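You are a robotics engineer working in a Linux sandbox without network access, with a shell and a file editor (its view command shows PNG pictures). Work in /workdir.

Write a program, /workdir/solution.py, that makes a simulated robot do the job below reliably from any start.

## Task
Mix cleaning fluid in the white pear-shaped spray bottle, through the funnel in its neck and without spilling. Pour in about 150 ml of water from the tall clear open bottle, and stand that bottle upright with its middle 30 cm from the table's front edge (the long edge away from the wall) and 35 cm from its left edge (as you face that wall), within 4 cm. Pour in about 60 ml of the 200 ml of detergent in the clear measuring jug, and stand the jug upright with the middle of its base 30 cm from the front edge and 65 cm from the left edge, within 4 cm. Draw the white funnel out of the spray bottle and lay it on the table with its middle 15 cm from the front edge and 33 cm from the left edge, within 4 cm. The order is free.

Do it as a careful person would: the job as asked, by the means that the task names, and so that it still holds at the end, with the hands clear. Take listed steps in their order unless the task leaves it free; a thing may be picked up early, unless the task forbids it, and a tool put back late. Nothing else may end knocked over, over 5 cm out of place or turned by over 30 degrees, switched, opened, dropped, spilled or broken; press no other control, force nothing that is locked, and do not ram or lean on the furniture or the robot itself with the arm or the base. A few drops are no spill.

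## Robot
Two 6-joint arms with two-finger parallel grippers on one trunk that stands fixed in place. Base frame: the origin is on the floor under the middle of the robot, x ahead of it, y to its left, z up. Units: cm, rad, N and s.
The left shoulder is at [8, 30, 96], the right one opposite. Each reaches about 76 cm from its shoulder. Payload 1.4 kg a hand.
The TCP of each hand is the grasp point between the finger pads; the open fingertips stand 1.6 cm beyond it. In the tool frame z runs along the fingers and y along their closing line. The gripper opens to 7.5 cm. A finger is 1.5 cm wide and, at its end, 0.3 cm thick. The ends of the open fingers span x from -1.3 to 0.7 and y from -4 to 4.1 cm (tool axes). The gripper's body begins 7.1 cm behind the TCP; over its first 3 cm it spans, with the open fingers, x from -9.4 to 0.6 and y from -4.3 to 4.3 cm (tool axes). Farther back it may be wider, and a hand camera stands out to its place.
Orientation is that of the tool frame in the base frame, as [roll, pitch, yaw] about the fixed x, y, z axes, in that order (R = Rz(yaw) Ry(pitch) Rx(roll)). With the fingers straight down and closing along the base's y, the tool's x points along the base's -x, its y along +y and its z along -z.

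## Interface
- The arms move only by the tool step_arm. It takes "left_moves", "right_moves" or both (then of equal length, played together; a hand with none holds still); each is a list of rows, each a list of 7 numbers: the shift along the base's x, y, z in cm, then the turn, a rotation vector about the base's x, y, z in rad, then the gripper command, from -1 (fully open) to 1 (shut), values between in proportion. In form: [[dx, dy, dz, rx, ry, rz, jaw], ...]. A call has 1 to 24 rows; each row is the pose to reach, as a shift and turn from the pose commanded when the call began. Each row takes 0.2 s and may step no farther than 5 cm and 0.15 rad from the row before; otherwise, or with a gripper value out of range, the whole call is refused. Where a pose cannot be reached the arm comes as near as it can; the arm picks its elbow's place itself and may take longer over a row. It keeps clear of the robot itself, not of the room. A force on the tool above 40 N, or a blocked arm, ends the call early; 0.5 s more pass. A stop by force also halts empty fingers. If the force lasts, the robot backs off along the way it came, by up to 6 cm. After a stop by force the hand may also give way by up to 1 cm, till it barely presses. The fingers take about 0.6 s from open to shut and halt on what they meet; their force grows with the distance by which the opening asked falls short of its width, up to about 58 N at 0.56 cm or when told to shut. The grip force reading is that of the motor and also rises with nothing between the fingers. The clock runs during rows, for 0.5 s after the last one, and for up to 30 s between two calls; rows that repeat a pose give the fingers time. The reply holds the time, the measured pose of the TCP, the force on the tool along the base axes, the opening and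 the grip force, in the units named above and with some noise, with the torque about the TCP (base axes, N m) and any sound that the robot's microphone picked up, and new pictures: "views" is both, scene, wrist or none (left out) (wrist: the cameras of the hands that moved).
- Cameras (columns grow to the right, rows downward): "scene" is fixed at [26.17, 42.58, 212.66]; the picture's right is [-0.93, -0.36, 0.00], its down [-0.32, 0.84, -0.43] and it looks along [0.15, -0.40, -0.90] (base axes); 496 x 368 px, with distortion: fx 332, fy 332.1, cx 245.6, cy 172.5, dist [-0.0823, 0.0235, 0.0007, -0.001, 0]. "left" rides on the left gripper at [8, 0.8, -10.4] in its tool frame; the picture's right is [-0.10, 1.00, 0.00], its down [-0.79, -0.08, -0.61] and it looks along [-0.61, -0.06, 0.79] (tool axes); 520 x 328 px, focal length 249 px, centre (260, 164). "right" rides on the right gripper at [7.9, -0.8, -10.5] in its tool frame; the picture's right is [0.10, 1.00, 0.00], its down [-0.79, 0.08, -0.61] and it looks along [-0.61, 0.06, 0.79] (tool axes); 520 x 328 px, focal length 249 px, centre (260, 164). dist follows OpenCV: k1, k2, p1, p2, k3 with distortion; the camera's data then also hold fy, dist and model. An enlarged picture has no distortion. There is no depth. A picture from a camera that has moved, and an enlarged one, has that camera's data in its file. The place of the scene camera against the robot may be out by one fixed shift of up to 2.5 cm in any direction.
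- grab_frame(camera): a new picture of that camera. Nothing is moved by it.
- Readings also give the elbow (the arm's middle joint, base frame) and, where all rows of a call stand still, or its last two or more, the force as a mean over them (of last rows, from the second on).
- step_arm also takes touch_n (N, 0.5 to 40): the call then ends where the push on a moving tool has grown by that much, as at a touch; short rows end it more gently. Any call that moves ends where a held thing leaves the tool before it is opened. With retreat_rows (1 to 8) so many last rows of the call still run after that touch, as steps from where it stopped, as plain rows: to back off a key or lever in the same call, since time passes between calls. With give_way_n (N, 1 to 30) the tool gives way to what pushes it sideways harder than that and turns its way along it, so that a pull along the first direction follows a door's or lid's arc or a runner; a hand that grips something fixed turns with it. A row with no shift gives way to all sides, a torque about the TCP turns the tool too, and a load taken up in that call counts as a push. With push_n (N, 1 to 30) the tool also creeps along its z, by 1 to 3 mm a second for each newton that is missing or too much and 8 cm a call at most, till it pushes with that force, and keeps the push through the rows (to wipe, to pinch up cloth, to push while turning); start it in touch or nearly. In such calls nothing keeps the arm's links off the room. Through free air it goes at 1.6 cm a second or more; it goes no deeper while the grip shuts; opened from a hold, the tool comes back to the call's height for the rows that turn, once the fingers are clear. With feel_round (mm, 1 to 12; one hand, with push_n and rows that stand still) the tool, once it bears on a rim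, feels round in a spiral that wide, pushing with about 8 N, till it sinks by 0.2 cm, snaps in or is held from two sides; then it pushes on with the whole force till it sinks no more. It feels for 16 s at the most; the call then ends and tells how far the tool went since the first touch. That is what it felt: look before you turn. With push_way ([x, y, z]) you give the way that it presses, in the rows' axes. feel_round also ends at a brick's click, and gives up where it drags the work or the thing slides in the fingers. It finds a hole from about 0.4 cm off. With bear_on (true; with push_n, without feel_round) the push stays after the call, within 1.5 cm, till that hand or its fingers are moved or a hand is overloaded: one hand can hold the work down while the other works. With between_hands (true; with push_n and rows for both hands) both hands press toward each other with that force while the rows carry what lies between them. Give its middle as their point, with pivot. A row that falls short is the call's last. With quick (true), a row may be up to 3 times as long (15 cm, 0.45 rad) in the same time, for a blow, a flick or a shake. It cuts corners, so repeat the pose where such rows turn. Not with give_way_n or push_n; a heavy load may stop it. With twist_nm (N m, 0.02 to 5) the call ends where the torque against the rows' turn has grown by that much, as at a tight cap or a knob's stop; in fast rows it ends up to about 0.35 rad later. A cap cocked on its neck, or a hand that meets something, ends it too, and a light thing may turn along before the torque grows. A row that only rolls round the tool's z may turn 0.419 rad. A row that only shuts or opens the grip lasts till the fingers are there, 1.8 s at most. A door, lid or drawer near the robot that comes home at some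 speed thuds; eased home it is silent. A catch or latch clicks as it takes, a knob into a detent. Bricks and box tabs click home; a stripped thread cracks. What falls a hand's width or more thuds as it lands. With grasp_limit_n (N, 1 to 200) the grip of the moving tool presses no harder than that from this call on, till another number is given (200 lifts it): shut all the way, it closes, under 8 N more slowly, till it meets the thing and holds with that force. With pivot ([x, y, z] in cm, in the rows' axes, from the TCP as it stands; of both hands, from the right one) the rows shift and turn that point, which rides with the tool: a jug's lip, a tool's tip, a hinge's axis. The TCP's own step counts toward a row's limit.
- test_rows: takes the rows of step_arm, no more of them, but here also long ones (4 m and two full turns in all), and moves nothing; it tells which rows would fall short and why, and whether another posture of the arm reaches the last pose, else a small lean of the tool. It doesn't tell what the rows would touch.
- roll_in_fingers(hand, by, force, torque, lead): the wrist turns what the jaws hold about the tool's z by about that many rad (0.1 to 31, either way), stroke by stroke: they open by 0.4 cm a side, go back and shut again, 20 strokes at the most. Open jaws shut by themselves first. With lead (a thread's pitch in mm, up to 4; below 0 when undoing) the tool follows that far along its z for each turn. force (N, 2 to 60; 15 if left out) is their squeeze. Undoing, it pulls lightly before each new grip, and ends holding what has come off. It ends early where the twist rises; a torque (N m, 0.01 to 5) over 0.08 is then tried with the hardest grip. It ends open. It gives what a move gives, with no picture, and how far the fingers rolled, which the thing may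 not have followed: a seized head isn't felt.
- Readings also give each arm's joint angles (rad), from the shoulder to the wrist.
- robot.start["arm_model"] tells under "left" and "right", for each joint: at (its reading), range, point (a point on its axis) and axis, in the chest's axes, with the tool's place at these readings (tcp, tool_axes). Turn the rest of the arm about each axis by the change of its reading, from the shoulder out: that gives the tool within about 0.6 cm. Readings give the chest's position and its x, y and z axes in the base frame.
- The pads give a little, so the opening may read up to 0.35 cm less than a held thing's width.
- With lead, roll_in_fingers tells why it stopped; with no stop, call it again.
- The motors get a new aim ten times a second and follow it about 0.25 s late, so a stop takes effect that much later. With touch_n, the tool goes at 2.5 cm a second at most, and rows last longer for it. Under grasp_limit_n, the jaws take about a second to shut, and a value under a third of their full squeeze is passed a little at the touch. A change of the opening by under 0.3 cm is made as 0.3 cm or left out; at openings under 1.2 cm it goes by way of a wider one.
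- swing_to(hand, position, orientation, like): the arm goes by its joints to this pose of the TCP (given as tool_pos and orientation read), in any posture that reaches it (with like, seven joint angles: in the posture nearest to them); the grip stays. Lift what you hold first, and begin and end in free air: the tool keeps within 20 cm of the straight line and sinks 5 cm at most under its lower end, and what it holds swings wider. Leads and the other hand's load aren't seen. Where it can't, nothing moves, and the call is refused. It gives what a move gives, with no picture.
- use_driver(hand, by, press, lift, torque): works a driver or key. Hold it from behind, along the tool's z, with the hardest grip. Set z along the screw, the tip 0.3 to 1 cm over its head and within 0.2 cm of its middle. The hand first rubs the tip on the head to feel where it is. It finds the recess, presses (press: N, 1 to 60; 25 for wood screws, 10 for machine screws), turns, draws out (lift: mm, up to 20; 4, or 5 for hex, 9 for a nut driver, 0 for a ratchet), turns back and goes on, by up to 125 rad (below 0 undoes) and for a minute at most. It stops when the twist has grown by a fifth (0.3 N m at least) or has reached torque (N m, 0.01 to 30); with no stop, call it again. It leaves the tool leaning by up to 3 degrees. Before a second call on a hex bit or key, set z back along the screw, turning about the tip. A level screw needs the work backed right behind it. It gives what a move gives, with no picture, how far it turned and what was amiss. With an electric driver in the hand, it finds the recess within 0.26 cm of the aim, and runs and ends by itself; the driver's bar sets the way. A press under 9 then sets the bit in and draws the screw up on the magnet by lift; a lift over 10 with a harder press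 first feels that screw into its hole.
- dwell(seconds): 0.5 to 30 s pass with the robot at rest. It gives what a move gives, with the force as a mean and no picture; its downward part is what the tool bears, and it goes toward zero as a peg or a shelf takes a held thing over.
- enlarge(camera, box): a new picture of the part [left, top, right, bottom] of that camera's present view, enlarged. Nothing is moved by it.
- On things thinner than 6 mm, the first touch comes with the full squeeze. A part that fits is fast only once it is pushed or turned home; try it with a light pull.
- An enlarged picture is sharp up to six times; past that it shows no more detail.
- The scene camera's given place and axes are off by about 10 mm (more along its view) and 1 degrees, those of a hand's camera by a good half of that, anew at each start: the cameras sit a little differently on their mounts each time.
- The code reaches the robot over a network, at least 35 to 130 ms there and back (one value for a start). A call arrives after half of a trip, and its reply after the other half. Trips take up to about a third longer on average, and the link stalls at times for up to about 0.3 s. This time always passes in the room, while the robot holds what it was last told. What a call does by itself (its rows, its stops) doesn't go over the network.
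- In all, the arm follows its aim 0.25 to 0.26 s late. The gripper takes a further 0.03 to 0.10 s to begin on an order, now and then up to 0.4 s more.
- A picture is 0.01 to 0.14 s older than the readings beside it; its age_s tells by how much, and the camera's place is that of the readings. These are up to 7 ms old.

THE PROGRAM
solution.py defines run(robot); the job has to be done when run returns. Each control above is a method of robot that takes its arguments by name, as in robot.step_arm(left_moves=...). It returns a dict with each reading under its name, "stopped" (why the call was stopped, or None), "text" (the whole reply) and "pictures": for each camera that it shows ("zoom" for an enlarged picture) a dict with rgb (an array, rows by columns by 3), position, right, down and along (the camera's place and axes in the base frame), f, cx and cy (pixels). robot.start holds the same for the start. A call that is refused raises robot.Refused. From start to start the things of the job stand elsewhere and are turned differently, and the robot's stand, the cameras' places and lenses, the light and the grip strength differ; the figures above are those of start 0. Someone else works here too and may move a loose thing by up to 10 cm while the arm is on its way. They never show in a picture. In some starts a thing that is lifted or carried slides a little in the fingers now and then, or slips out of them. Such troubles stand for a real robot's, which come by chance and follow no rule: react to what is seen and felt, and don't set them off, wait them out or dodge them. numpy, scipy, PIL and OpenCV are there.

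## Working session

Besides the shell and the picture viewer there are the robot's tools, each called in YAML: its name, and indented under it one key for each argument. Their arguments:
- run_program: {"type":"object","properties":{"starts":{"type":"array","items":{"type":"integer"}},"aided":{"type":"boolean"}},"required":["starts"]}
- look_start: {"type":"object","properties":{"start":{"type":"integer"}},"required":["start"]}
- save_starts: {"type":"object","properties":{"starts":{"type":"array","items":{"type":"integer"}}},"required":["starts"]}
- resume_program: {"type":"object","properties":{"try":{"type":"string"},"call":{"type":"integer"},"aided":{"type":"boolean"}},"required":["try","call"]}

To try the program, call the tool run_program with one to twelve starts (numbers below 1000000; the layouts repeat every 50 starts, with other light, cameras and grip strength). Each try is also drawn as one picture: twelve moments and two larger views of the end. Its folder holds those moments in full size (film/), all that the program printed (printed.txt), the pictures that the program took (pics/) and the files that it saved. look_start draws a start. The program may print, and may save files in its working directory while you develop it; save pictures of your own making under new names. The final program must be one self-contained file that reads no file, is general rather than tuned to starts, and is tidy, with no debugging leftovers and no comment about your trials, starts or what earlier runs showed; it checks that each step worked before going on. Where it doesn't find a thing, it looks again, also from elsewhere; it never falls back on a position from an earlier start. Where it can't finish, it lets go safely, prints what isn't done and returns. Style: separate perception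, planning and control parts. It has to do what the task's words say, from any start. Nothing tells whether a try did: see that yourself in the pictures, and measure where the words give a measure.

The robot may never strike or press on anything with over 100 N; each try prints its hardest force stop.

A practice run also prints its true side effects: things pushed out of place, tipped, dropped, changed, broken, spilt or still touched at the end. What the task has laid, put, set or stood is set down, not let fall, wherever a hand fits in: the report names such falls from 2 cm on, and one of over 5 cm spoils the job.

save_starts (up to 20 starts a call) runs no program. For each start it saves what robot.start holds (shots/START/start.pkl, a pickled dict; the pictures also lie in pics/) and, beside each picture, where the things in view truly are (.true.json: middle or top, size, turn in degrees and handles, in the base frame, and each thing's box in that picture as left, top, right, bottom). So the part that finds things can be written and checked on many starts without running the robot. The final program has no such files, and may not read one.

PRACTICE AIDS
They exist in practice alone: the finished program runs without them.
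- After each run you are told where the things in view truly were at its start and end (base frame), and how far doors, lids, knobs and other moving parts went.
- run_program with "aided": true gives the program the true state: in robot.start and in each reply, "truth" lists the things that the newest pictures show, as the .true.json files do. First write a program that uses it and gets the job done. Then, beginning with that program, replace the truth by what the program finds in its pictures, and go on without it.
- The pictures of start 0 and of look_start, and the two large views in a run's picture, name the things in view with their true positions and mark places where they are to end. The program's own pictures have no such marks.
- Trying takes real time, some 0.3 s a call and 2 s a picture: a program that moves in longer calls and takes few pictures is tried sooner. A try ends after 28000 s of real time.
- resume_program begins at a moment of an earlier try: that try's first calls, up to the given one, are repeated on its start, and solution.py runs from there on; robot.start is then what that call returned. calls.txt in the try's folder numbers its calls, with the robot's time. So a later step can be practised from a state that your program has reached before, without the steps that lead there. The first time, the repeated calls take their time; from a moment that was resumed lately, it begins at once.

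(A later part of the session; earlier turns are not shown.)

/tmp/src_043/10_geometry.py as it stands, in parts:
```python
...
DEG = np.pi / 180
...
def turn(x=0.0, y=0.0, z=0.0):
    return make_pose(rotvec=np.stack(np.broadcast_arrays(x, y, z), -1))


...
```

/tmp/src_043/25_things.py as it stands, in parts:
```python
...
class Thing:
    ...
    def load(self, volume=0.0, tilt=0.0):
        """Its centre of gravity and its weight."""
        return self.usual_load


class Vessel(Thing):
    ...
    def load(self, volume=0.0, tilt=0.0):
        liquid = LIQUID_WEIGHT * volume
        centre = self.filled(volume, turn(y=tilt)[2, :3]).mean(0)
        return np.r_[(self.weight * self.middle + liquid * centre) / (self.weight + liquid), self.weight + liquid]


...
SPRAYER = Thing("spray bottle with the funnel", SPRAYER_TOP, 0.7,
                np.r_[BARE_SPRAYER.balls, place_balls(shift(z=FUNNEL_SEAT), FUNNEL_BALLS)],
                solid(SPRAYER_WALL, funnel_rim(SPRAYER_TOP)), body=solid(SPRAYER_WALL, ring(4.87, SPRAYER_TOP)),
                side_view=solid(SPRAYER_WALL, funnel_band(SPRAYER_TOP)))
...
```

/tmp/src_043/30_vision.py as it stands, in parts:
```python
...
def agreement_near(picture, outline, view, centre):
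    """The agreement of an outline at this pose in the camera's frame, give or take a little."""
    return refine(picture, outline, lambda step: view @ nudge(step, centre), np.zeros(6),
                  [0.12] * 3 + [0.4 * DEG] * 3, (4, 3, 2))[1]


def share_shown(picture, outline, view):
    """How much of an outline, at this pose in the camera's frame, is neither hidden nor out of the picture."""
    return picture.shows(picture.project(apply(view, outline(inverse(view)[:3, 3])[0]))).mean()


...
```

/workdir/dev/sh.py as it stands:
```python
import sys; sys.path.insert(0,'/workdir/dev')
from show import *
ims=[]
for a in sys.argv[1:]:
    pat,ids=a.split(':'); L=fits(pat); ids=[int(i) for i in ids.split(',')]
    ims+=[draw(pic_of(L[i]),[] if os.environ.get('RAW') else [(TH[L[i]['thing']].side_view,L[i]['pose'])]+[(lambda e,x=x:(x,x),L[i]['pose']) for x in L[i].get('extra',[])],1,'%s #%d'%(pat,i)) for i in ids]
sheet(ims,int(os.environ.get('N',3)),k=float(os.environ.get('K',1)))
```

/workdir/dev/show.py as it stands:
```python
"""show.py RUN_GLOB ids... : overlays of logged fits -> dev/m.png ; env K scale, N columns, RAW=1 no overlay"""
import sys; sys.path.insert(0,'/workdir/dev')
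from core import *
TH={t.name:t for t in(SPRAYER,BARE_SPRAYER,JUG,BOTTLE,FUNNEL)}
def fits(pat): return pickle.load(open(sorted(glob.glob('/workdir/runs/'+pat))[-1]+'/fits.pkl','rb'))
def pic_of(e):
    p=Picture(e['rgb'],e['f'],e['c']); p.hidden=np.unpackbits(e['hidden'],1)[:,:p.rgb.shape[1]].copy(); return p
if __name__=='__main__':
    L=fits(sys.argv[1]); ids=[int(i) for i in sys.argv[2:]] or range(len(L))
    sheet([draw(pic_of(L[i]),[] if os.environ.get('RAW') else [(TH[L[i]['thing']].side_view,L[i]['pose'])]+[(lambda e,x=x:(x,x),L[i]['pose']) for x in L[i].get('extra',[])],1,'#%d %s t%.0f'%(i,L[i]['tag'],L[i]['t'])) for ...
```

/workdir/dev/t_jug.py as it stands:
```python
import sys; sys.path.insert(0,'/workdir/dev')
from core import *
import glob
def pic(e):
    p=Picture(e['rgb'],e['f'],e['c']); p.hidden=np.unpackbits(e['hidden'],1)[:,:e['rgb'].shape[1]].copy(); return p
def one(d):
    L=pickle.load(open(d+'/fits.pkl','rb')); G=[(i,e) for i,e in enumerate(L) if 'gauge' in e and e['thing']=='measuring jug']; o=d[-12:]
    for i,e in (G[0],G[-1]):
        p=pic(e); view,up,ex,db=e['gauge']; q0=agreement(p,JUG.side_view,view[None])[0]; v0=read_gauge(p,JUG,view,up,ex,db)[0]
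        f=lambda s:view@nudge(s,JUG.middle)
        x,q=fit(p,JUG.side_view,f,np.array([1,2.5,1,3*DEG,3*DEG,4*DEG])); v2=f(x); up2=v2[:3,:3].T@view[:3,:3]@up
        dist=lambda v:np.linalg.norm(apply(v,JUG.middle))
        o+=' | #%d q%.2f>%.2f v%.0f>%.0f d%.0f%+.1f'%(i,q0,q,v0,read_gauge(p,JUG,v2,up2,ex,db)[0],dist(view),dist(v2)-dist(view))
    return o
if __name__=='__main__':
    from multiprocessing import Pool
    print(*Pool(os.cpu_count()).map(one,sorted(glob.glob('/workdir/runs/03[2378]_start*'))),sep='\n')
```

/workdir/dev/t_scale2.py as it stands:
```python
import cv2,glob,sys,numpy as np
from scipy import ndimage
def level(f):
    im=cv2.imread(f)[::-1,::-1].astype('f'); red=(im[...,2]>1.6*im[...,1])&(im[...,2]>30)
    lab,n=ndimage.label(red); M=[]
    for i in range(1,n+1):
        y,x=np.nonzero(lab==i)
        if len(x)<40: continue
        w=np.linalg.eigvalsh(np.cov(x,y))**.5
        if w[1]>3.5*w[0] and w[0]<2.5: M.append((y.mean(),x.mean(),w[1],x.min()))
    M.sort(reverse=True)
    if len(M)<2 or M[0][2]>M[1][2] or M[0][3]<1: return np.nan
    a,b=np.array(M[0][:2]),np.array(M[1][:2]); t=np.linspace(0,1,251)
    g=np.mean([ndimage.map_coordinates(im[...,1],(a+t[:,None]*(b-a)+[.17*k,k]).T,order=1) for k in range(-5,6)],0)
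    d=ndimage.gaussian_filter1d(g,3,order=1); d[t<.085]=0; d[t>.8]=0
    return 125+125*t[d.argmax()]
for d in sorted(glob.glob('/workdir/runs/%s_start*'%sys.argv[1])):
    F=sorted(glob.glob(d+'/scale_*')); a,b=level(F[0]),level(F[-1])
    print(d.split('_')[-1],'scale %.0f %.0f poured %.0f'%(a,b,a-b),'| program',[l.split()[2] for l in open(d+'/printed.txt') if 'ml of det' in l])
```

run_program:
  starts: [166,235,223,228,200,201,207,213,222,232,236,239]

```text
start 166: the program ran to its end; ended at 820 s after 708 calls; force stops 0; side effects: none; picture: runs/045_start166/film.png
truly, at the start (base frame, cm): water bottle middle [51.7, 11.4, 103.4], turned 51.0 degrees; spray bottle middle [52.7, -0.5, 100.2], turned 4.0 degrees; brown table top [74.5, -15.0, 92.0], turned -90.0 degrees; measuring jug middle [57.0, -21.9, 99.2], turned -5.0 degrees; funnel middle [51.8, -0.6, 109.4], turned 4.0 degrees; spray head middle [65.3, -42.0, 93.5], turned to -0.0 degrees (shut 0.0, open 360.0)
truly, at the end (base frame, cm): water bottle middle [64.5, 9.4, 103.4], turned 53.0 degrees; spray bottle middle [52.7, -0.5, 100.2], turned 4.0 degrees; brown table top [74.5, -15.0, 92.0], turned -90.0 degrees; measuring jug middle [65.4, -21.6, 99.2], turned -61.0 degrees; funnel middle [48.7, 11.8, 94.2], turned 39.0 degrees; spray head middle [65.3, -42.0, 93.5], turned to -0.0 degrees (shut 0.0, open 360.0); spray head collar middle [68.1, -39.6, 93.8], turned 130.0 degrees
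truly, parts that move: spray head turns from 0 (shut) to 360 (open) degrees: -0 at the start, -0 to -0 on the way, -0 at the end; spray head trigger turns from 0 (shut) to 20 (open) degrees: -0 at the start, -0 to -0 on the way, -0 at the end; spray nozzle turns from 0 (shut) to 180 (open) degrees: 90 at the start, 90 to 90 on the way, 90 at the end; dip tube turns from 0 (shut) to 60 (open) degrees: 0 at the start, -0.6 to 0 on the way, -0.3 at the end; dip tube turns from 0 (shut) to 60 (open) degrees: 0 at the start, 0 to 0 on the way, 0 at the end; dip tube turns from 0 (shut) to 60 (open) degrees: -0 at the start, -0 to -0 on the way, -0 at the end
Trying again, as the water bottle slid in the fingers.
Trying again, as the water bottle slid in the fingers.
Trying again, as the water bottle slid in the fingers.
Trying again, as the water bottle slid in the fingers.
Poured about 159 ml of water.
Poured about 59 ml of detergent.
All done.

start 235: the program ran to its end; ended at 417 s after 343 calls; force stops 0; side effects: none; picture: runs/045_start235/film.png
truly, at the start (base frame, cm): water bottle middle [57.2, 21.0, 103.4], turned -33.0 degrees; spray bottle middle [58.4, -1.5, 100.2], turned 176.0 degrees; brown table top [74.5, -15.0, 92.0], turned -90.0 degrees; measuring jug middle [48.3, -24.5, 99.2], turned 173.0 degrees; funnel middle [59.3, -1.6, 109.4], turned 176.0 degrees; spray head middle [65.3, -42.0, 93.5], turned to -0.0 degrees (shut 0.0, open 360.0)
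truly, at the end (base frame, cm): water bottle middle [64.3, 10.1, 103.4], turned -64.0 degrees; spray bottle middle [58.4, -1.5, 100.2], turned 176.0 degrees; brown table top [74.5, -15.0, 92.0], turned -90.0 degrees; measuring jug middle [64.8, -21.5, 99.2], turned -65.0 degrees; funnel middle [49.1, 11.5, 94.2], turned -173.0 degrees; spray head middle [65.3, -42.0, 93.5], turned to -0.0 degrees (shut 0.0, open 360.0); spray head collar middle [68.1, -39.6, 93.8], turned 130.0 degrees; spray nozzle middle [67.7, -46.2, 93.0], turned to 90.0 degrees (shut 0.0, open 180.0); spray head trigger middle [69.6, -43.3, 93.4], turned to -0.0 degrees (shut 0.0, open 20.0)
truly, parts that move: spray head turns from 0 (shut) to 360 (open) degrees: -0 at the start, -0 to -0 on the way, -0 at the end; spray head trigger turns from 0 (shut) to 20 (open) degrees: -0 at the start, -0 to -0 on the way, -0 at the end; spray nozzle turns from 0 (shut) to 180 (open) degrees: 90 at the start, 90 to 90 on the way, 90 at the end; dip tube turns from 0 (shut) to 60 (open) degrees: -0 at the start, -0 to -0 on the way, -0 at the end
Poured about 143 ml of water.
Poured about 58 ml of detergent.
All done.

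start 223: the program ran to its end; ended at 450 s after 383 calls; force stops 0; side effects: none; picture: runs/045_start223/film.png
truly, at the start (base frame, cm): water bottle middle [53.7, 17.1, 103.4], turned -113.0 degrees; spray bottle middle [55.0, -4.0, 100.2], turned -90.0 degrees; brown table top [74.5, -15.0, 92.0], turned -90.0 degrees; measuring jug middle [48.5, -28.0, 99.2], turned -9.0 degrees; funnel middle [55.0, -3.1, 109.4], turned -90.0 degrees; spray head middle [65.3, -42.0, 93.5], turned to -0.0 degrees (shut 0.0, open 360.0)
truly, at the end (base frame, cm): water bottle middle [64.4, 9.7, 103.4], turned -124.0 degrees; spray bottle middle [55.0, -4.0, 100.2], turned -90.0 degrees; brown table top [74.5, -15.0, 92.0], turned -90.0 degrees; measuring jug middle [64.3, -22.1, 99.2], turned -78.0 degrees; funnel middle [49.0, 11.1, 94.2], turned -95.0 degrees; spray head middle [65.3, -42.0, 93.5], turned to -0.0 degrees (shut 0.0, open 360.0); spray head collar middle [68.1, -39.6, 93.8], turned 130.0 degrees
truly, parts that move: spray head turns from 0 (shut) to 360 (open) degrees: -0 at the start, -0 to -0 on the way, -0 at the end; spray head trigger turns from 0 (shut) to 20 (open) degrees: -0 at the start, -0 to -0 on the way, -0 at the end; spray nozzle turns from 0 (shut) to 180 (open) degrees: 90 at the start, 90 to 90 on the way, 90 at the end; dip tube turns from 0 (shut) to 60 (open) degrees: 0 at the start, 0 to 0 on the way, 0 at the end; dip tube turns from 0 (shut) to 60 (open) degrees: -0 at the start, -0 to -0 on the way, -0 at the end
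Poured about 149 ml of water.
Poured about 57 ml of detergent.
All done.

start 228: the program ran to its end; ended at 755 s after 757 calls; force stops 0; side effects: none; picture: runs/045_start228/film.png
truly, at the start (base frame, cm): water bottle middle [53.5, 12.5, 103.4], turned 50.0 degrees; spray bottle middle [55.0, -4.0, 100.2], turned -90.0 degrees; brown table top [74.5, -15.0, 92.0], turned -90.0 degrees; measuring jug middle [45.5, -30.6, 99.2], turned -175.0 degrees; funnel middle [55.0, -3.1, 109.4], turned -90.0 degrees; spray head middle [65.3, -42.0, 93.5], turned to -0.0 degrees (shut 0.0, open 360.0)
truly, at the end (base frame, cm): water bottle middle [64.2, 9.1, 103.4], turned 37.0 degrees; spray bottle middle [55.0, -4.0, 100.2], turned -90.0 degrees; brown table top [74.5, -15.0, 92.0], turned -90.0 degrees; measuring jug middle [65.3, -21.4, 99.2], turned -76.0 degrees; funnel middle [55.0, -3.1, 109.4], turned -90.0 degrees; spray head middle [65.3, -42.0, 93.5], turned to -0.0 degrees (shut 0.0, open 360.0)
truly, parts that move: spray head turns from 0 (shut) to 360 (open) degrees: -0 at the start, -0 to -0 on the way, -0 at the end; spray head trigger turns from 0 (shut) to 20 (open) degrees: -0 at the start, -0 to -0 on the way, -0 at the end; spray nozzle turns from 0 (shut) to 180 (open) degrees: 90 at the start, 90 to 90 on the way, 90 at the end
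Trying again, as the spray bottle with the funnel has moved.
Trying again, as the spray bottle with the funnel has moved.
Trying again, as the spray bottle with the funnel has moved.
Trying again, as the spray bottle with the funnel has moved.
Trying again, as the spray bottle with the funnel has moved.
Trying again, as the spray bottle with the funnel has moved.
Trying again, as the spray bottle with the funnel has moved.
Trying again, as the spray bottle with the funnel has moved.
Trying again, as the spray bottle with the funnel has moved.
Trying again, as the spray bottle with the funnel has moved.
Giving up, as the funnel could not be dealt with.
Poured about 155 ml of water.
Poured about 60 ml of detergent.
Not done: putting the funnel in its place.

start 200: the program ran to its end; ended at 375 s after 322 calls; force stops 0; side effects: none; picture: runs/045_start200/film.png
truly, at the start (base frame, cm): water bottle middle [56.7, 21.1, 103.4], turned -176.0 degrees; spray bottle middle [56.2, -2.4, 100.2], turned 94.0 degrees; brown table top [74.5, -15.0, 92.0], turned -90.0 degrees; measuring jug middle [51.1, -31.1, 99.2], turned -97.0 degrees; funnel middle [56.3, -3.3, 109.4], turned 94.0 degrees; spray head middle [65.3, -42.0, 93.5], turned to -0.0 degrees (shut 0.0, open 360.0)
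truly, at the end (base frame, cm): water bottle middle [64.5, 9.4, 103.4], turned 165.0 degrees; spray bottle middle [56.2, -2.4, 100.2], turned 94.0 degrees; brown table top [74.5, -15.0, 92.0], turned -90.0 degrees; measuring jug middle [65.4, -21.5, 99.2], turned -55.0 degrees; funnel middle [49.9, 11.9, 94.2], turned 19.0 degrees; spray head middle [65.3, -42.0, 93.5], turned to -0.0 degrees (shut 0.0, open 360.0); spray head collar middle [68.1, -39.6, 93.8], turned 130.0 degrees; spray nozzle middle [67.7, -46.2, 93.0], turned to 90.0 degrees (shut 0.0, open 180.0); spray head trigger middle [69.6, -43.3, 93.4], turned to -0.0 degrees (shut 0.0, open 20.0)
truly, parts that move: spray head turns from 0 (shut) to 360 (open) degrees: -0 at the start, -0 to -0 on the way, -0 at the end; spray nozzle turns from 0 (shut) to 180 (open) degrees: 90 at the start, 90 to 90 on the way, 90 at the end; spray head trigger turns from 0 (shut) to 20 (open) degrees: -0 at the start, -0 to -0 on the way, -0 at the end; dip tube turns from 0 (shut) to 60 (open) degrees: -0 at the start, -0 to -0 on the way, -0 at the end
Poured about 142 ml of water.
Poured about 60 ml of detergent.
All done.

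start 201: the program ran to its end; ended at 406 s after 354 calls; force stops 0; side effects: none; picture: runs/045_start201/film.png
truly, at the start (base frame, cm): water bottle middle [53.9, 24.0, 103.4], turned 62.0 degrees; spray bottle middle [55.0, -1.5, 100.2], turned 12.0 degrees; brown table top [74.5, -15.0, 92.0], turned -90.0 degrees; measuring jug middle [56.3, -32.2, 99.2], turned 80.0 degrees; funnel middle [54.1, -1.7, 109.4], turned 12.0 degrees; spray head middle [65.3, -42.0, 93.5], turned to -0.0 degrees (shut 0.0, open 360.0)
truly, at the end (base frame, cm): water bottle middle [64.2, 10.3, 103.4], turned 45.0 degrees; spray bottle middle [55.0, -1.5, 100.2], turned 12.0 degrees; brown table top [74.5, -15.0, 92.0], turned -90.0 degrees; measuring jug middle [63.4, -18.9, 99.2], turned 122.0 degrees; funnel middle [50.0, 11.1, 94.2], turned -48.0 degrees; spray head middle [65.3, -42.0, 93.5], turned to -0.0 degrees (shut 0.0, open 360.0); spray head collar middle [68.1, -39.6, 93.8], turned 130.0 degrees
truly, parts that move: spray head turns from 0 (shut) to 360 (open) degrees: -0 at the start, -0 to -0 on the way, -0 at the end; spray nozzle turns from 0 (shut) to 180 (open) degrees: 90 at the start, 90 to 90 on the way, 90 at the end; dip tube turns from 0 (shut) to 60 (open) degrees: 0 at the start, 0 to 0 on the way, 0 at the end; spray head trigger turns from 0 (shut) to 20 (open) degrees: -0 at the start, -0 to -0 on the way, -0 at the end
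Poured about 151 ml of water.
Poured about 59 ml of detergent.
All done.

start 207: the program ran to its end; ended at 445 s after 357 calls; force stops 0; side effects: none; picture: runs/045_start207/film.png
truly, at the start (base frame, cm): water bottle middle [54.2, 15.6, 103.4], turned -175.0 degrees; spray bottle middle [57.0, -3.7, 100.2], turned -98.0 degrees; brown table top [74.5, -15.0, 92.0], turned -90.0 degrees; measuring jug middle [52.6, -32.2, 99.2], turned 88.0 degrees; funnel middle [57.1, -2.8, 109.4], turned -98.0 degrees; spray head middle [65.3, -42.0, 93.5], turned to -0.0 degrees (shut 0.0, open 360.0)
truly, at the end (base frame, cm): water bottle middle [63.3, 10.1, 103.4], turned 180.0 degrees; spray bottle middle [57.0, -3.7, 100.2], turned -97.0 degrees; brown table top [74.5, -15.0, 92.0], turned -90.0 degrees; measuring jug middle [64.4, -18.5, 99.2], turned 135.0 degrees; funnel middle [49.0, 11.2, 94.1], turned -32.0 degrees; spray head middle [65.3, -42.0, 93.5], turned to -0.0 degrees (shut 0.0, open 360.0); spray head collar middle [68.1, -39.6, 93.8], turned 130.0 degrees
truly, parts that move: spray head turns from 0 (shut) to 360 (open) degrees: -0 at the start, -0 to -0 on the way, -0 at the end; dip tube turns from 0 (shut) to 60 (open) degrees: -0.4 at the start, -0.4 to -0.4 on the way, -0.4 at the end; spray head trigger turns from 0 (shut) to 20 (open) degrees: -0 at the start, -0 to -0 on the way, -0 at the end; spray nozzle turns from 0 (shut) to 180 (open) degrees: 90 at the start, 90 to 90 on the way, 90 at the end; dip tube turns from 0 (shut) to 60 (open) degrees: -0.4 at the start, -0.4 to -0.4 on the way, -0.4 at the end; dip tube turns from 0 (shut) to 60 (open) degrees: 0 at the start, 0 to 0 on the way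, 0 at the end; dip tube turns from 0 (shut) to 60 (open) degrees: -0 at the start, -0 to -0 on the way, -0 at the end
Poured about 143 ml of water.
Poured about 62 ml of detergent.
All done.

start 213: the program ran to its end; ended at 360 s after 318 calls; force stops 0; side effects: none; picture: runs/045_start213/film.png
truly, at the start (base frame, cm): water bottle middle [52.7, 8.6, 103.4], turned -132.0 degrees; spray bottle middle [55.0, -4.0, 100.2], turned -90.0 degrees; brown table top [74.5, -15.0, 92.0], turned -90.0 degrees; measuring jug middle [56.0, -26.4, 99.2], turned 98.0 degrees; funnel middle [55.0, -3.1, 109.4], turned -90.0 degrees; spray head middle [65.3, -42.0, 93.5], turned to -0.0 degrees (shut 0.0, open 360.0); spray nozzle middle [67.7, -46.2, 93.0], turned to 90.0 degrees (shut 0.0, open 180.0)
truly, at the end (base frame, cm): water bottle middle [64.3, 9.6, 103.4], turned -137.0 degrees; spray bottle middle [55.1, -4.0, 100.2], turned -86.0 degrees; brown table top [74.5, -15.0, 92.0], turned -90.0 degrees; measuring jug middle [63.3, -18.1, 99.2], turned 149.0 degrees; funnel middle [49.8, 9.8, 94.5], turned -92.0 degrees; spray head middle [65.3, -42.0, 93.5], turned to -0.0 degrees (shut 0.0, open 360.0); spray head collar middle [68.1, -39.6, 93.8], turned 130.0 degrees; spray nozzle middle [67.7, -46.2, 93.0], turned to 90.0 degrees (shut 0.0, open 180.0); spray head trigger middle [69.6, -43.3, 93.4], turned to -0.0 degrees (shut 0.0, open 20.0)
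truly, parts that move: spray head turns from 0 (shut) to 360 (open) degrees: -0 at the start, -0 to -0 on the way, -0 at the end; spray nozzle turns from 0 (shut) to 180 (open) degrees: 90 at the start, 90 to 90 on the way, 90 at the end; spray head trigger turns from 0 (shut) to 20 (open) degrees: -0 at the start, -0 to -0 on the way, -0 at the end; dip tube turns from 0 (shut) to 60 (open) degrees: -0 at the start, -0.6 to -0 on the way, -0.6 at the end
Poured about 144 ml of water.
Poured about 58 ml of detergent.
All done.

start 222: the program ran to its end; ended at 435 s after 357 calls; force stops 0; side effects: none; picture: runs/045_start222/film.png
truly, at the start (base frame, cm): water bottle middle [55.5, 16.1, 103.4], turned 104.0 degrees; spray bottle middle [55.0, -9.0, 100.2], turned -90.0 degrees; brown table top [74.5, -20.0, 92.0], turned -90.0 degrees; measuring jug middle [50.0, -35.6, 99.2], turned 172.0 degrees; funnel middle [55.0, -8.1, 109.4], turned -90.0 degrees; spray head middle [65.3, -47.0, 93.5], turned to -0.0 degrees (shut 0.0, open 360.0)
truly, at the end (base frame, cm): water bottle middle [64.6, 4.3, 103.4], turned 83.0 degrees; spray bottle middle [55.0, -9.0, 100.2], turned -90.0 degrees; brown table top [74.5, -20.0, 92.0], turned -90.0 degrees; measuring jug middle [64.8, -27.1, 99.2], turned -75.0 degrees; funnel middle [49.6, 6.9, 94.2], turned 34.0 degrees; spray head middle [65.3, -47.0, 93.5], turned to -0.0 degrees (shut 0.0, open 360.0); spray head collar middle [68.1, -44.6, 93.8], turned 130.0 degrees
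truly, parts that move: spray head turns from 0 (shut) to 360 (open) degrees: -0 at the start, -0 to -0 on the way, -0 at the end; spray head trigger turns from 0 (shut) to 20 (open) degrees: -0 at the start, -0 to -0 on the way, -0 at the end; dip tube turns from 0 (shut) to 60 (open) degrees: -0 at the start, -0 to -0 on the way, 0 at the end; spray nozzle turns from 0 (shut) to 180 (open) degrees: 90 at the start, 90 to 90 on the way, 90 at the end
Poured about 146 ml of water.
Poured about 57 ml of detergent.
All done.

start 232: the program ran to its end; ended at 415 s after 333 calls; force stops 0; side effects: none; picture: runs/045_start232/film.png
truly, at the start (base frame, cm): water bottle middle [54.7, 25.1, 103.4], turned -96.0 degrees; spray bottle middle [56.8, -1.5, 100.2], turned -93.0 degrees; brown table top [74.5, -15.0, 92.0], turned -90.0 degrees; measuring jug middle [49.3, -24.8, 99.2], turned 88.0 degrees; funnel middle [56.9, -0.6, 109.4], turned -93.0 degrees; spray head middle [65.3, -42.0, 93.5], turned to -0.0 degrees (shut 0.0, open 360.0); spray nozzle middle [67.7, -46.2, 93.0], turned to 90.0 degrees (shut 0.0, open 180.0)
truly, at the end (base frame, cm): water bottle middle [64.3, 10.2, 103.4], turned -142.0 degrees; spray bottle middle [56.8, -1.5, 100.2], turned -93.0 degrees; measuring jug middle [62.4, -19.1, 99.2], turned 148.0 degrees; funnel middle [50.7, 12.0, 94.2], turned -93.0 degrees; spray head middle [65.3, -42.0, 93.5], turned to -0.0 degrees (shut 0.0, open 360.0); spray head collar middle [68.1, -39.6, 93.8], turned 130.0 degrees; spray nozzle middle [67.7, -46.2, 93.0], turned to 90.0 degrees (shut 0.0, open 180.0); spray head trigger middle [69.6, -43.3, 93.4], turned to -0.0 degrees (shut 0.0, open 20.0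)
truly, parts that move: spray head turns from 0 (shut) to 360 (open) degrees: -0 at the start, -0 to -0 on the way, -0 at the end; spray nozzle turns from 0 (shut) to 180 (open) degrees: 90 at the start, 90 to 90 on the way, 90 at the end; spray head trigger turns from 0 (shut) to 20 (open) degrees: -0 at the start, -0 to -0 on the way, -0 at the end; dip tube turns from 0 (shut) to 60 (open) degrees: -0 at the start, -0 to -0 on the way, -0 at the end; dip tube turns from 0 (shut) to 60 (open) degrees: -0.4 at the start, -0.4 to -0.4 on the way, -0.4 at the end; dip tube turns from 0 (shut) to 60 (open) degrees: -0.6 at the start, -0.6 to -0.6 on the way, -0.6 at the end; dip tube turns from 0 (shut) to 60 (open) degrees: -0 at the start, -0 to -0 on the way, -0 at the end
Poured about 150 ml of water.
Poured about 58 ml of detergent.
All done.

start 236: the program ran to its end; ended at 460 s after 388 calls; force stops 0; side effects: none; picture: runs/045_start236/film.png
truly, at the start (base frame, cm): water bottle middle [52.8, 17.1, 103.4], turned 146.0 degrees; spray bottle middle [55.0, -4.0, 100.2], turned -90.0 degrees; brown table top [74.5, -15.0, 92.0], turned -90.0 degrees; measuring jug middle [44.8, -25.4, 99.2], turned 8.0 degrees; funnel middle [55.0, -3.1, 109.4], turned -90.0 degrees; spray head middle [65.3, -42.0, 93.5], turned to -0.0 degrees (shut 0.0, open 360.0); spray nozzle middle [67.7, -46.2, 93.0], turned to 90.0 degrees (shut 0.0, open 180.0)
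truly, at the end (base frame, cm): water bottle middle [64.2, 10.0, 103.4], turned 132.0 degrees; spray bottle middle [55.0, -4.0, 100.2], turned -89.0 degrees; brown table top [74.5, -15.0, 92.0], turned -90.0 degrees; measuring jug middle [65.0, -21.6, 99.2], turned -67.0 degrees; funnel middle [50.7, 11.7, 94.2], turned -93.0 degrees; spray head middle [65.3, -42.0, 93.5], turned to -0.0 degrees (shut 0.0, open 360.0); spray head collar middle [68.1, -39.6, 93.8], turned 130.0 degrees; spray nozzle middle [67.7, -46.2, 93.0], turned to 90.0 degrees (shut 0.0, open 180.0); spray head trigger middle [69.6, -43.3, 93.4], turned to -0.0 degrees (shut 0.0, open 20.0)
truly, parts that move: spray head turns from 0 (shut) to 360 (open) degrees: -0 at the start, -0 to -0 on the way, -0 at the end; spray nozzle turns from 0 (shut) to 180 (open) degrees: 90 at the start, 90 to 90 on the way, 90 at the end; spray head trigger turns from 0 (shut) to 20 (open) degrees: -0 at the start, -0 to -0 on the way, -0 at the end; dip tube turns from 0 (shut) to 60 (open) degrees: -0.6 at the start, -0.6 to -0.6 on the way, -0.6 at the end; dip tube turns from 0 (shut) to 60 (open) degrees: -0 at the start, -0 to -0 on the way, -0 at the end
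Poured about 153 ml of water.
Poured about 58 ml of detergent.
All done.

start 239: the program ran to its end; ended at 482 s after 433 calls; force stops 0; side effects: none; picture: runs/045_start239/film.png
truly, at the start (base frame, cm): water bottle middle [55.7, 17.0, 103.4], turned -30.0 degrees; spray bottle middle [53.5, -2.4, 100.2], turned 94.0 degrees; brown table top [74.5, -15.0, 92.0], turned -90.0 degrees; measuring jug middle [52.3, -31.1, 99.2], turned -5.0 degrees; funnel middle [53.6, -3.3, 109.4], turned 94.0 degrees; spray head middle [65.3, -42.0, 93.5], turned to -0.0 degrees (shut 0.0, open 360.0)
truly, at the end (base frame, cm): water bottle middle [64.5, 9.5, 103.4], turned -44.0 degrees; spray bottle middle [53.5, -2.4, 100.2], turned 94.0 degrees; brown table top [74.5, -15.0, 92.0], turned -90.0 degrees; measuring jug middle [64.8, -22.6, 99.2], turned -69.0 degrees; funnel middle [49.4, 11.7, 94.2], turned 13.0 degrees; spray head middle [65.3, -42.0, 93.5], turned to -0.0 degrees (shut 0.0, open 360.0); spray head collar middle [68.1, -39.6, 93.8], turned 130.0 degrees; spray nozzle middle [67.7, -46.2, 93.0], turned to 90.0 degrees (shut 0.0, open 180.0)
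truly, parts that move: spray head turns from 0 (shut) to 360 (open) degrees: -0 at the start, -0 to -0 on the way, -0 at the end; spray nozzle turns from 0 (shut) to 180 (open) degrees: 90 at the start, 90 to 90 on the way, 90 at the end; spray head trigger turns from 0 (shut) to 20 (open) degrees: -0 at the start, -0 to -0 on the way, -0 at the end; dip tube turns from 0 (shut) to 60 (open) degrees: -0 at the start, -0 to -0 on the way, -0 at the end
Trying again, as the water bottle slid in the fingers.
Poured about 144 ml of water.
Poured about 57 ml of detergent.
All done.
```

```bash
cd /workdir; python dev/t_scale2.py 045; grep -E "scene: S|TROUBLE|plan |weak" runs/045_start228/debug.txt | cut -c1-150 | head -50; grep -c "scene: S.*MOVED" runs/045*/debug.txt | tr '\n' ' ' | sed 's/runs.045_start//g; s/.debug.txt//g'
```

```text
start166 scale nan nan poured nan | program ['59']
start200 scale nan 148 poured nan | program ['60']
start201 scale nan nan poured nan | program ['59']
start207 scale nan nan poured nan | program ['62']
start213 scale nan nan poured nan | program ['58']
start222 scale nan 151 poured nan | program ['57']
start223 scale 210 154 poured 57 | program ['57']
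start228 scale 210 148 poured 61 | program ['60']
start232 scale nan nan poured nan | program ['58']
start235 scale 210 152 poured 58 | program ['58']
start236 scale 208 150 poured 58 | program ['58']
start239 scale nan 153 poured nan | program ['57']
  8.0   scene: S q0.85 [ 21.01 -48.47] yaw 89 
  8.0 plan handle the water bottle left cost 2.4 [ 52.7  12.4 103.7] az-19 pitch11
230.2   weak scene fit S [53.63 -3.8 ] q0.58 #37
230.2   weak scene fit S [53.66 -2.98] q0.59 #38
230.2   weak scene fit S [53.63 -3.8 ] q0.58 #39
244.8 plan handle the measuring jug right cost 4.8 [ 48.8 -25.3 105.2] az-32 pitch34
282.0 plan handle the measuring jug right cost 1.6 [ 41.7 -39.3 100.7] az-17 pitch19
308.1   scene: S q0.75 [ 21.03 -48.4 ] yaw -66 MOVED [-0. -0.  0.] [  -0.   -0. -156.] #49
308.1 TROUBLE the spray bottle with the funnel has moved
335.0   scene: S q0.79 [ 21.03 -48.35] yaw 89 MOVED [ 0.  -0.1  0. ] [  0.    0.  156.2] #54
335.0 TROUBLE the spray bottle with the funnel has moved
350.6   scene: S q0.76 [ 21.03 -48.39] yaw -65 MOVED [ 0. -0.  0.] [  -0.    -0.  -155.6] #55
350.6 TROUBLE the spray bottle with the funnel has moved
369.1   scene: S q0.78 [ 21.04 -48.35] yaw 90 MOVED [0. 0. 0.] [  0.    0.  155.9] #58
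369.1 TROUBLE the spray bottle with the funnel has moved
393.9 plan handle the measuring jug right cost 1.6 [ 47.2 -40.5 100.7] az4 pitch19
422.4   scene: S q0.76 [ 21.03 -48.41] yaw -65 MOVED [-0.  -0.1  0. ] [  -0.    -0.  -155.8] #65
422.4 TROUBLE the spray bottle with the funnel has moved
440.5   scene: S q0.79 [ 21.02 -48.31] yaw 89 MOVED [-0.   0.1  0. ] [  0.    0.  155.7] #68
440.5 TROUBLE the spray bottle with the funnel has moved
567.4 plan draw the funnel left cost 0.8 [ 50.4  -6.8 114.4] az-37 pitch26
585.8   scene: S q0.80 [ 21.03 -48.33] yaw -121 MOVED [ 0.  -0.1  0. ] [  0.    0.  148.7] #91
585.8 TROUBLE the spray bottle with the funnel has moved
593.6   scene: S q0.76 [ 20.99 -48.22] yaw 89 MOVED [-0.   0.1  0. ] [  -0.    -0.  -149.2] #92
593.6 plan draw the funnel left cost 0.8 [ 50.4  -6.8 114.4] az-37 pitch26
613.6   scene: S q0.79 [ 21.03 -48.38] yaw -126 MOVED [-0. -0.  0.] [  0.   0. 144.] #96
613.6 TROUBLE the spray bottle with the funnel has moved
621.2   scene: S q0.73 [ 20.98 -48.18] yaw 89 MOVED [-0.   0.2  0. ] [  -0.    -0.  -144.5] #97
621.2 plan draw the funnel left cost 0.8 [ 50.4  -6.8 114.4] az-37 pitch26
635.1   scene: S q0.79 [ 21.03 -48.38] yaw -130 MOVED [ 0. -0.  0.] [  0.    0.  139.7] #100
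635.1 TROUBLE the spray bottle with the funnel has moved
642.9   scene: S q0.71 [ 20.94 -48.55] yaw 48 MOVED [-0.1 -0.2  0. ] [  0.    0.  178.8] #101
642.9 plan draw the funnel left cost 0.8 [ 49.1  -4.8 114.4] az-69 pitch26
650.3   scene: S q0.77 [ 21.01 -48.26] yaw 89 MOVED [0.1 0.3 0. ] [ 0.   0.  41.3] #102
650.3 TROUBLE the spray bottle with the funnel has moved
654.7 plan draw the funnel left cost 0.8 [ 50.4  -6.8 114.4] az-37 pitch26
664.6   scene: S q0.80 [ 21.03 -48.32] yaw -126 MOVED [ 0.  -0.1  0. ] [  0.    0.  143.2] #104
664.6 TROUBLE the spray bottle with the funnel has moved
672.4   scene: S q0.71 [ 21.   -48.47] yaw 89 MOVED [-0.  -0.1  0. ] [  -0.    -0.  -143.8] #105
672.4 plan draw the funnel left cost 0.8 [ 50.3  -6.7 114.4] az-38 pitch26
682.7   scene: S q0.78 [ 21.03 -48.38] yaw -137 MOVED [ 0. -0.  0.] [  0.    0.  133.3] #107
682.7 TROUBLE the spray bottle with the funnel has moved
690.4   scene: S q0.76 [ 20.99 -48.22] yaw 89 MOVED [-0.   0.2  0. ] [  -0.    -0.  -133.8] #108
690.4 plan draw the funnel left cost 0.8 [ 50.4  -6.8 114.4] az-37 pitch26
700.3   scene: S q0.79 [ 21.03 -48.33] yaw -123 MOVED [ 0.  -0.1  0. ] [  0.    0.  146.6] #110
700.3 TROUBLE the spray bottle with the funnel has moved
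708.0   scene: S q0.77 [ 21.04 -48.35] yaw 90 MOVED [ 0. -0.  0.] [  -0.    -0.  -146.2] #111
708.0 plan draw the funnel left cost 0.8 [ 50.4  -6.9 114.4] az-37 pitch26
724.2   scene: S q0.79 [ 21.03 -48.38] yaw -126 MOVED [-0. -0.  0.] [  0.    0.  143.8] #114
724.2 TROUBLE the spray bottle with the funnel has moved
166:0 200:0 201:0 207:0 213:0 222:0 223:1 228:23 232:0 235:0 236:0 239:0 
```

```bash
cd /workdir; N=3 python dev/sh.py 045_start228:49,54,91,92,100,101; grep "scene: S" runs/045_start223/debug.txt; cd dev; python - <<'E'
from t_jug import *
L=pickle.load(open('/workdir/runs/045_start228/fits.pkl','rb'))
for i,a in ((49,156),(54,-156),(91,-148.7),(96,-144),(100,-139.7),(101,41.3),(114,-143.8)):
    e=L[i]; p=pic(e); v=e['pose']; o=v@turn(z=a*DEG)
    print(i,'share new %.2f old %.2f'%(share_shown(p,SPRAYER.outline,v),share_shown(p,SPRAYER.outline,o)),'new %.2f old %.2f body %.2f'%(agreement_near(p,SPRAYER.outline,v,SPRAYER.middle),agreement_near(p,SPRAYER.outline,o,SPRAYER.middle),agreement_near(p,SPRAYER.body,o,SPRAYER.middle)))
E
```

```text
  8.2   scene: S q0.92 [ 20.98 -48.53] yaw 89 
408.0   scene: S q0.90 [ 20.99 -48.52] yaw 89 MOVED [ 0.6 -0.2  0. ] [0. 0. 0.] #63
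49 share new 0.75 old 0.82 new 0.70 old 0.67 body 0.71
54 share new 0.87 old 0.87 new 0.71 old 0.67 body 0.76
91 share new 0.78 old 0.84 new 0.73 old 0.69 body 0.74
96 share new 0.78 old 0.84 new 0.72 old 0.68 body 0.74
100 share new 0.78 old 0.84 new 0.72 old 0.70 body 0.73
101 share new 0.87 old 0.87 new 0.70 old 0.69 body 0.75
114 share new 0.78 old 0.84 new 0.71 old 0.69 body 0.73
```

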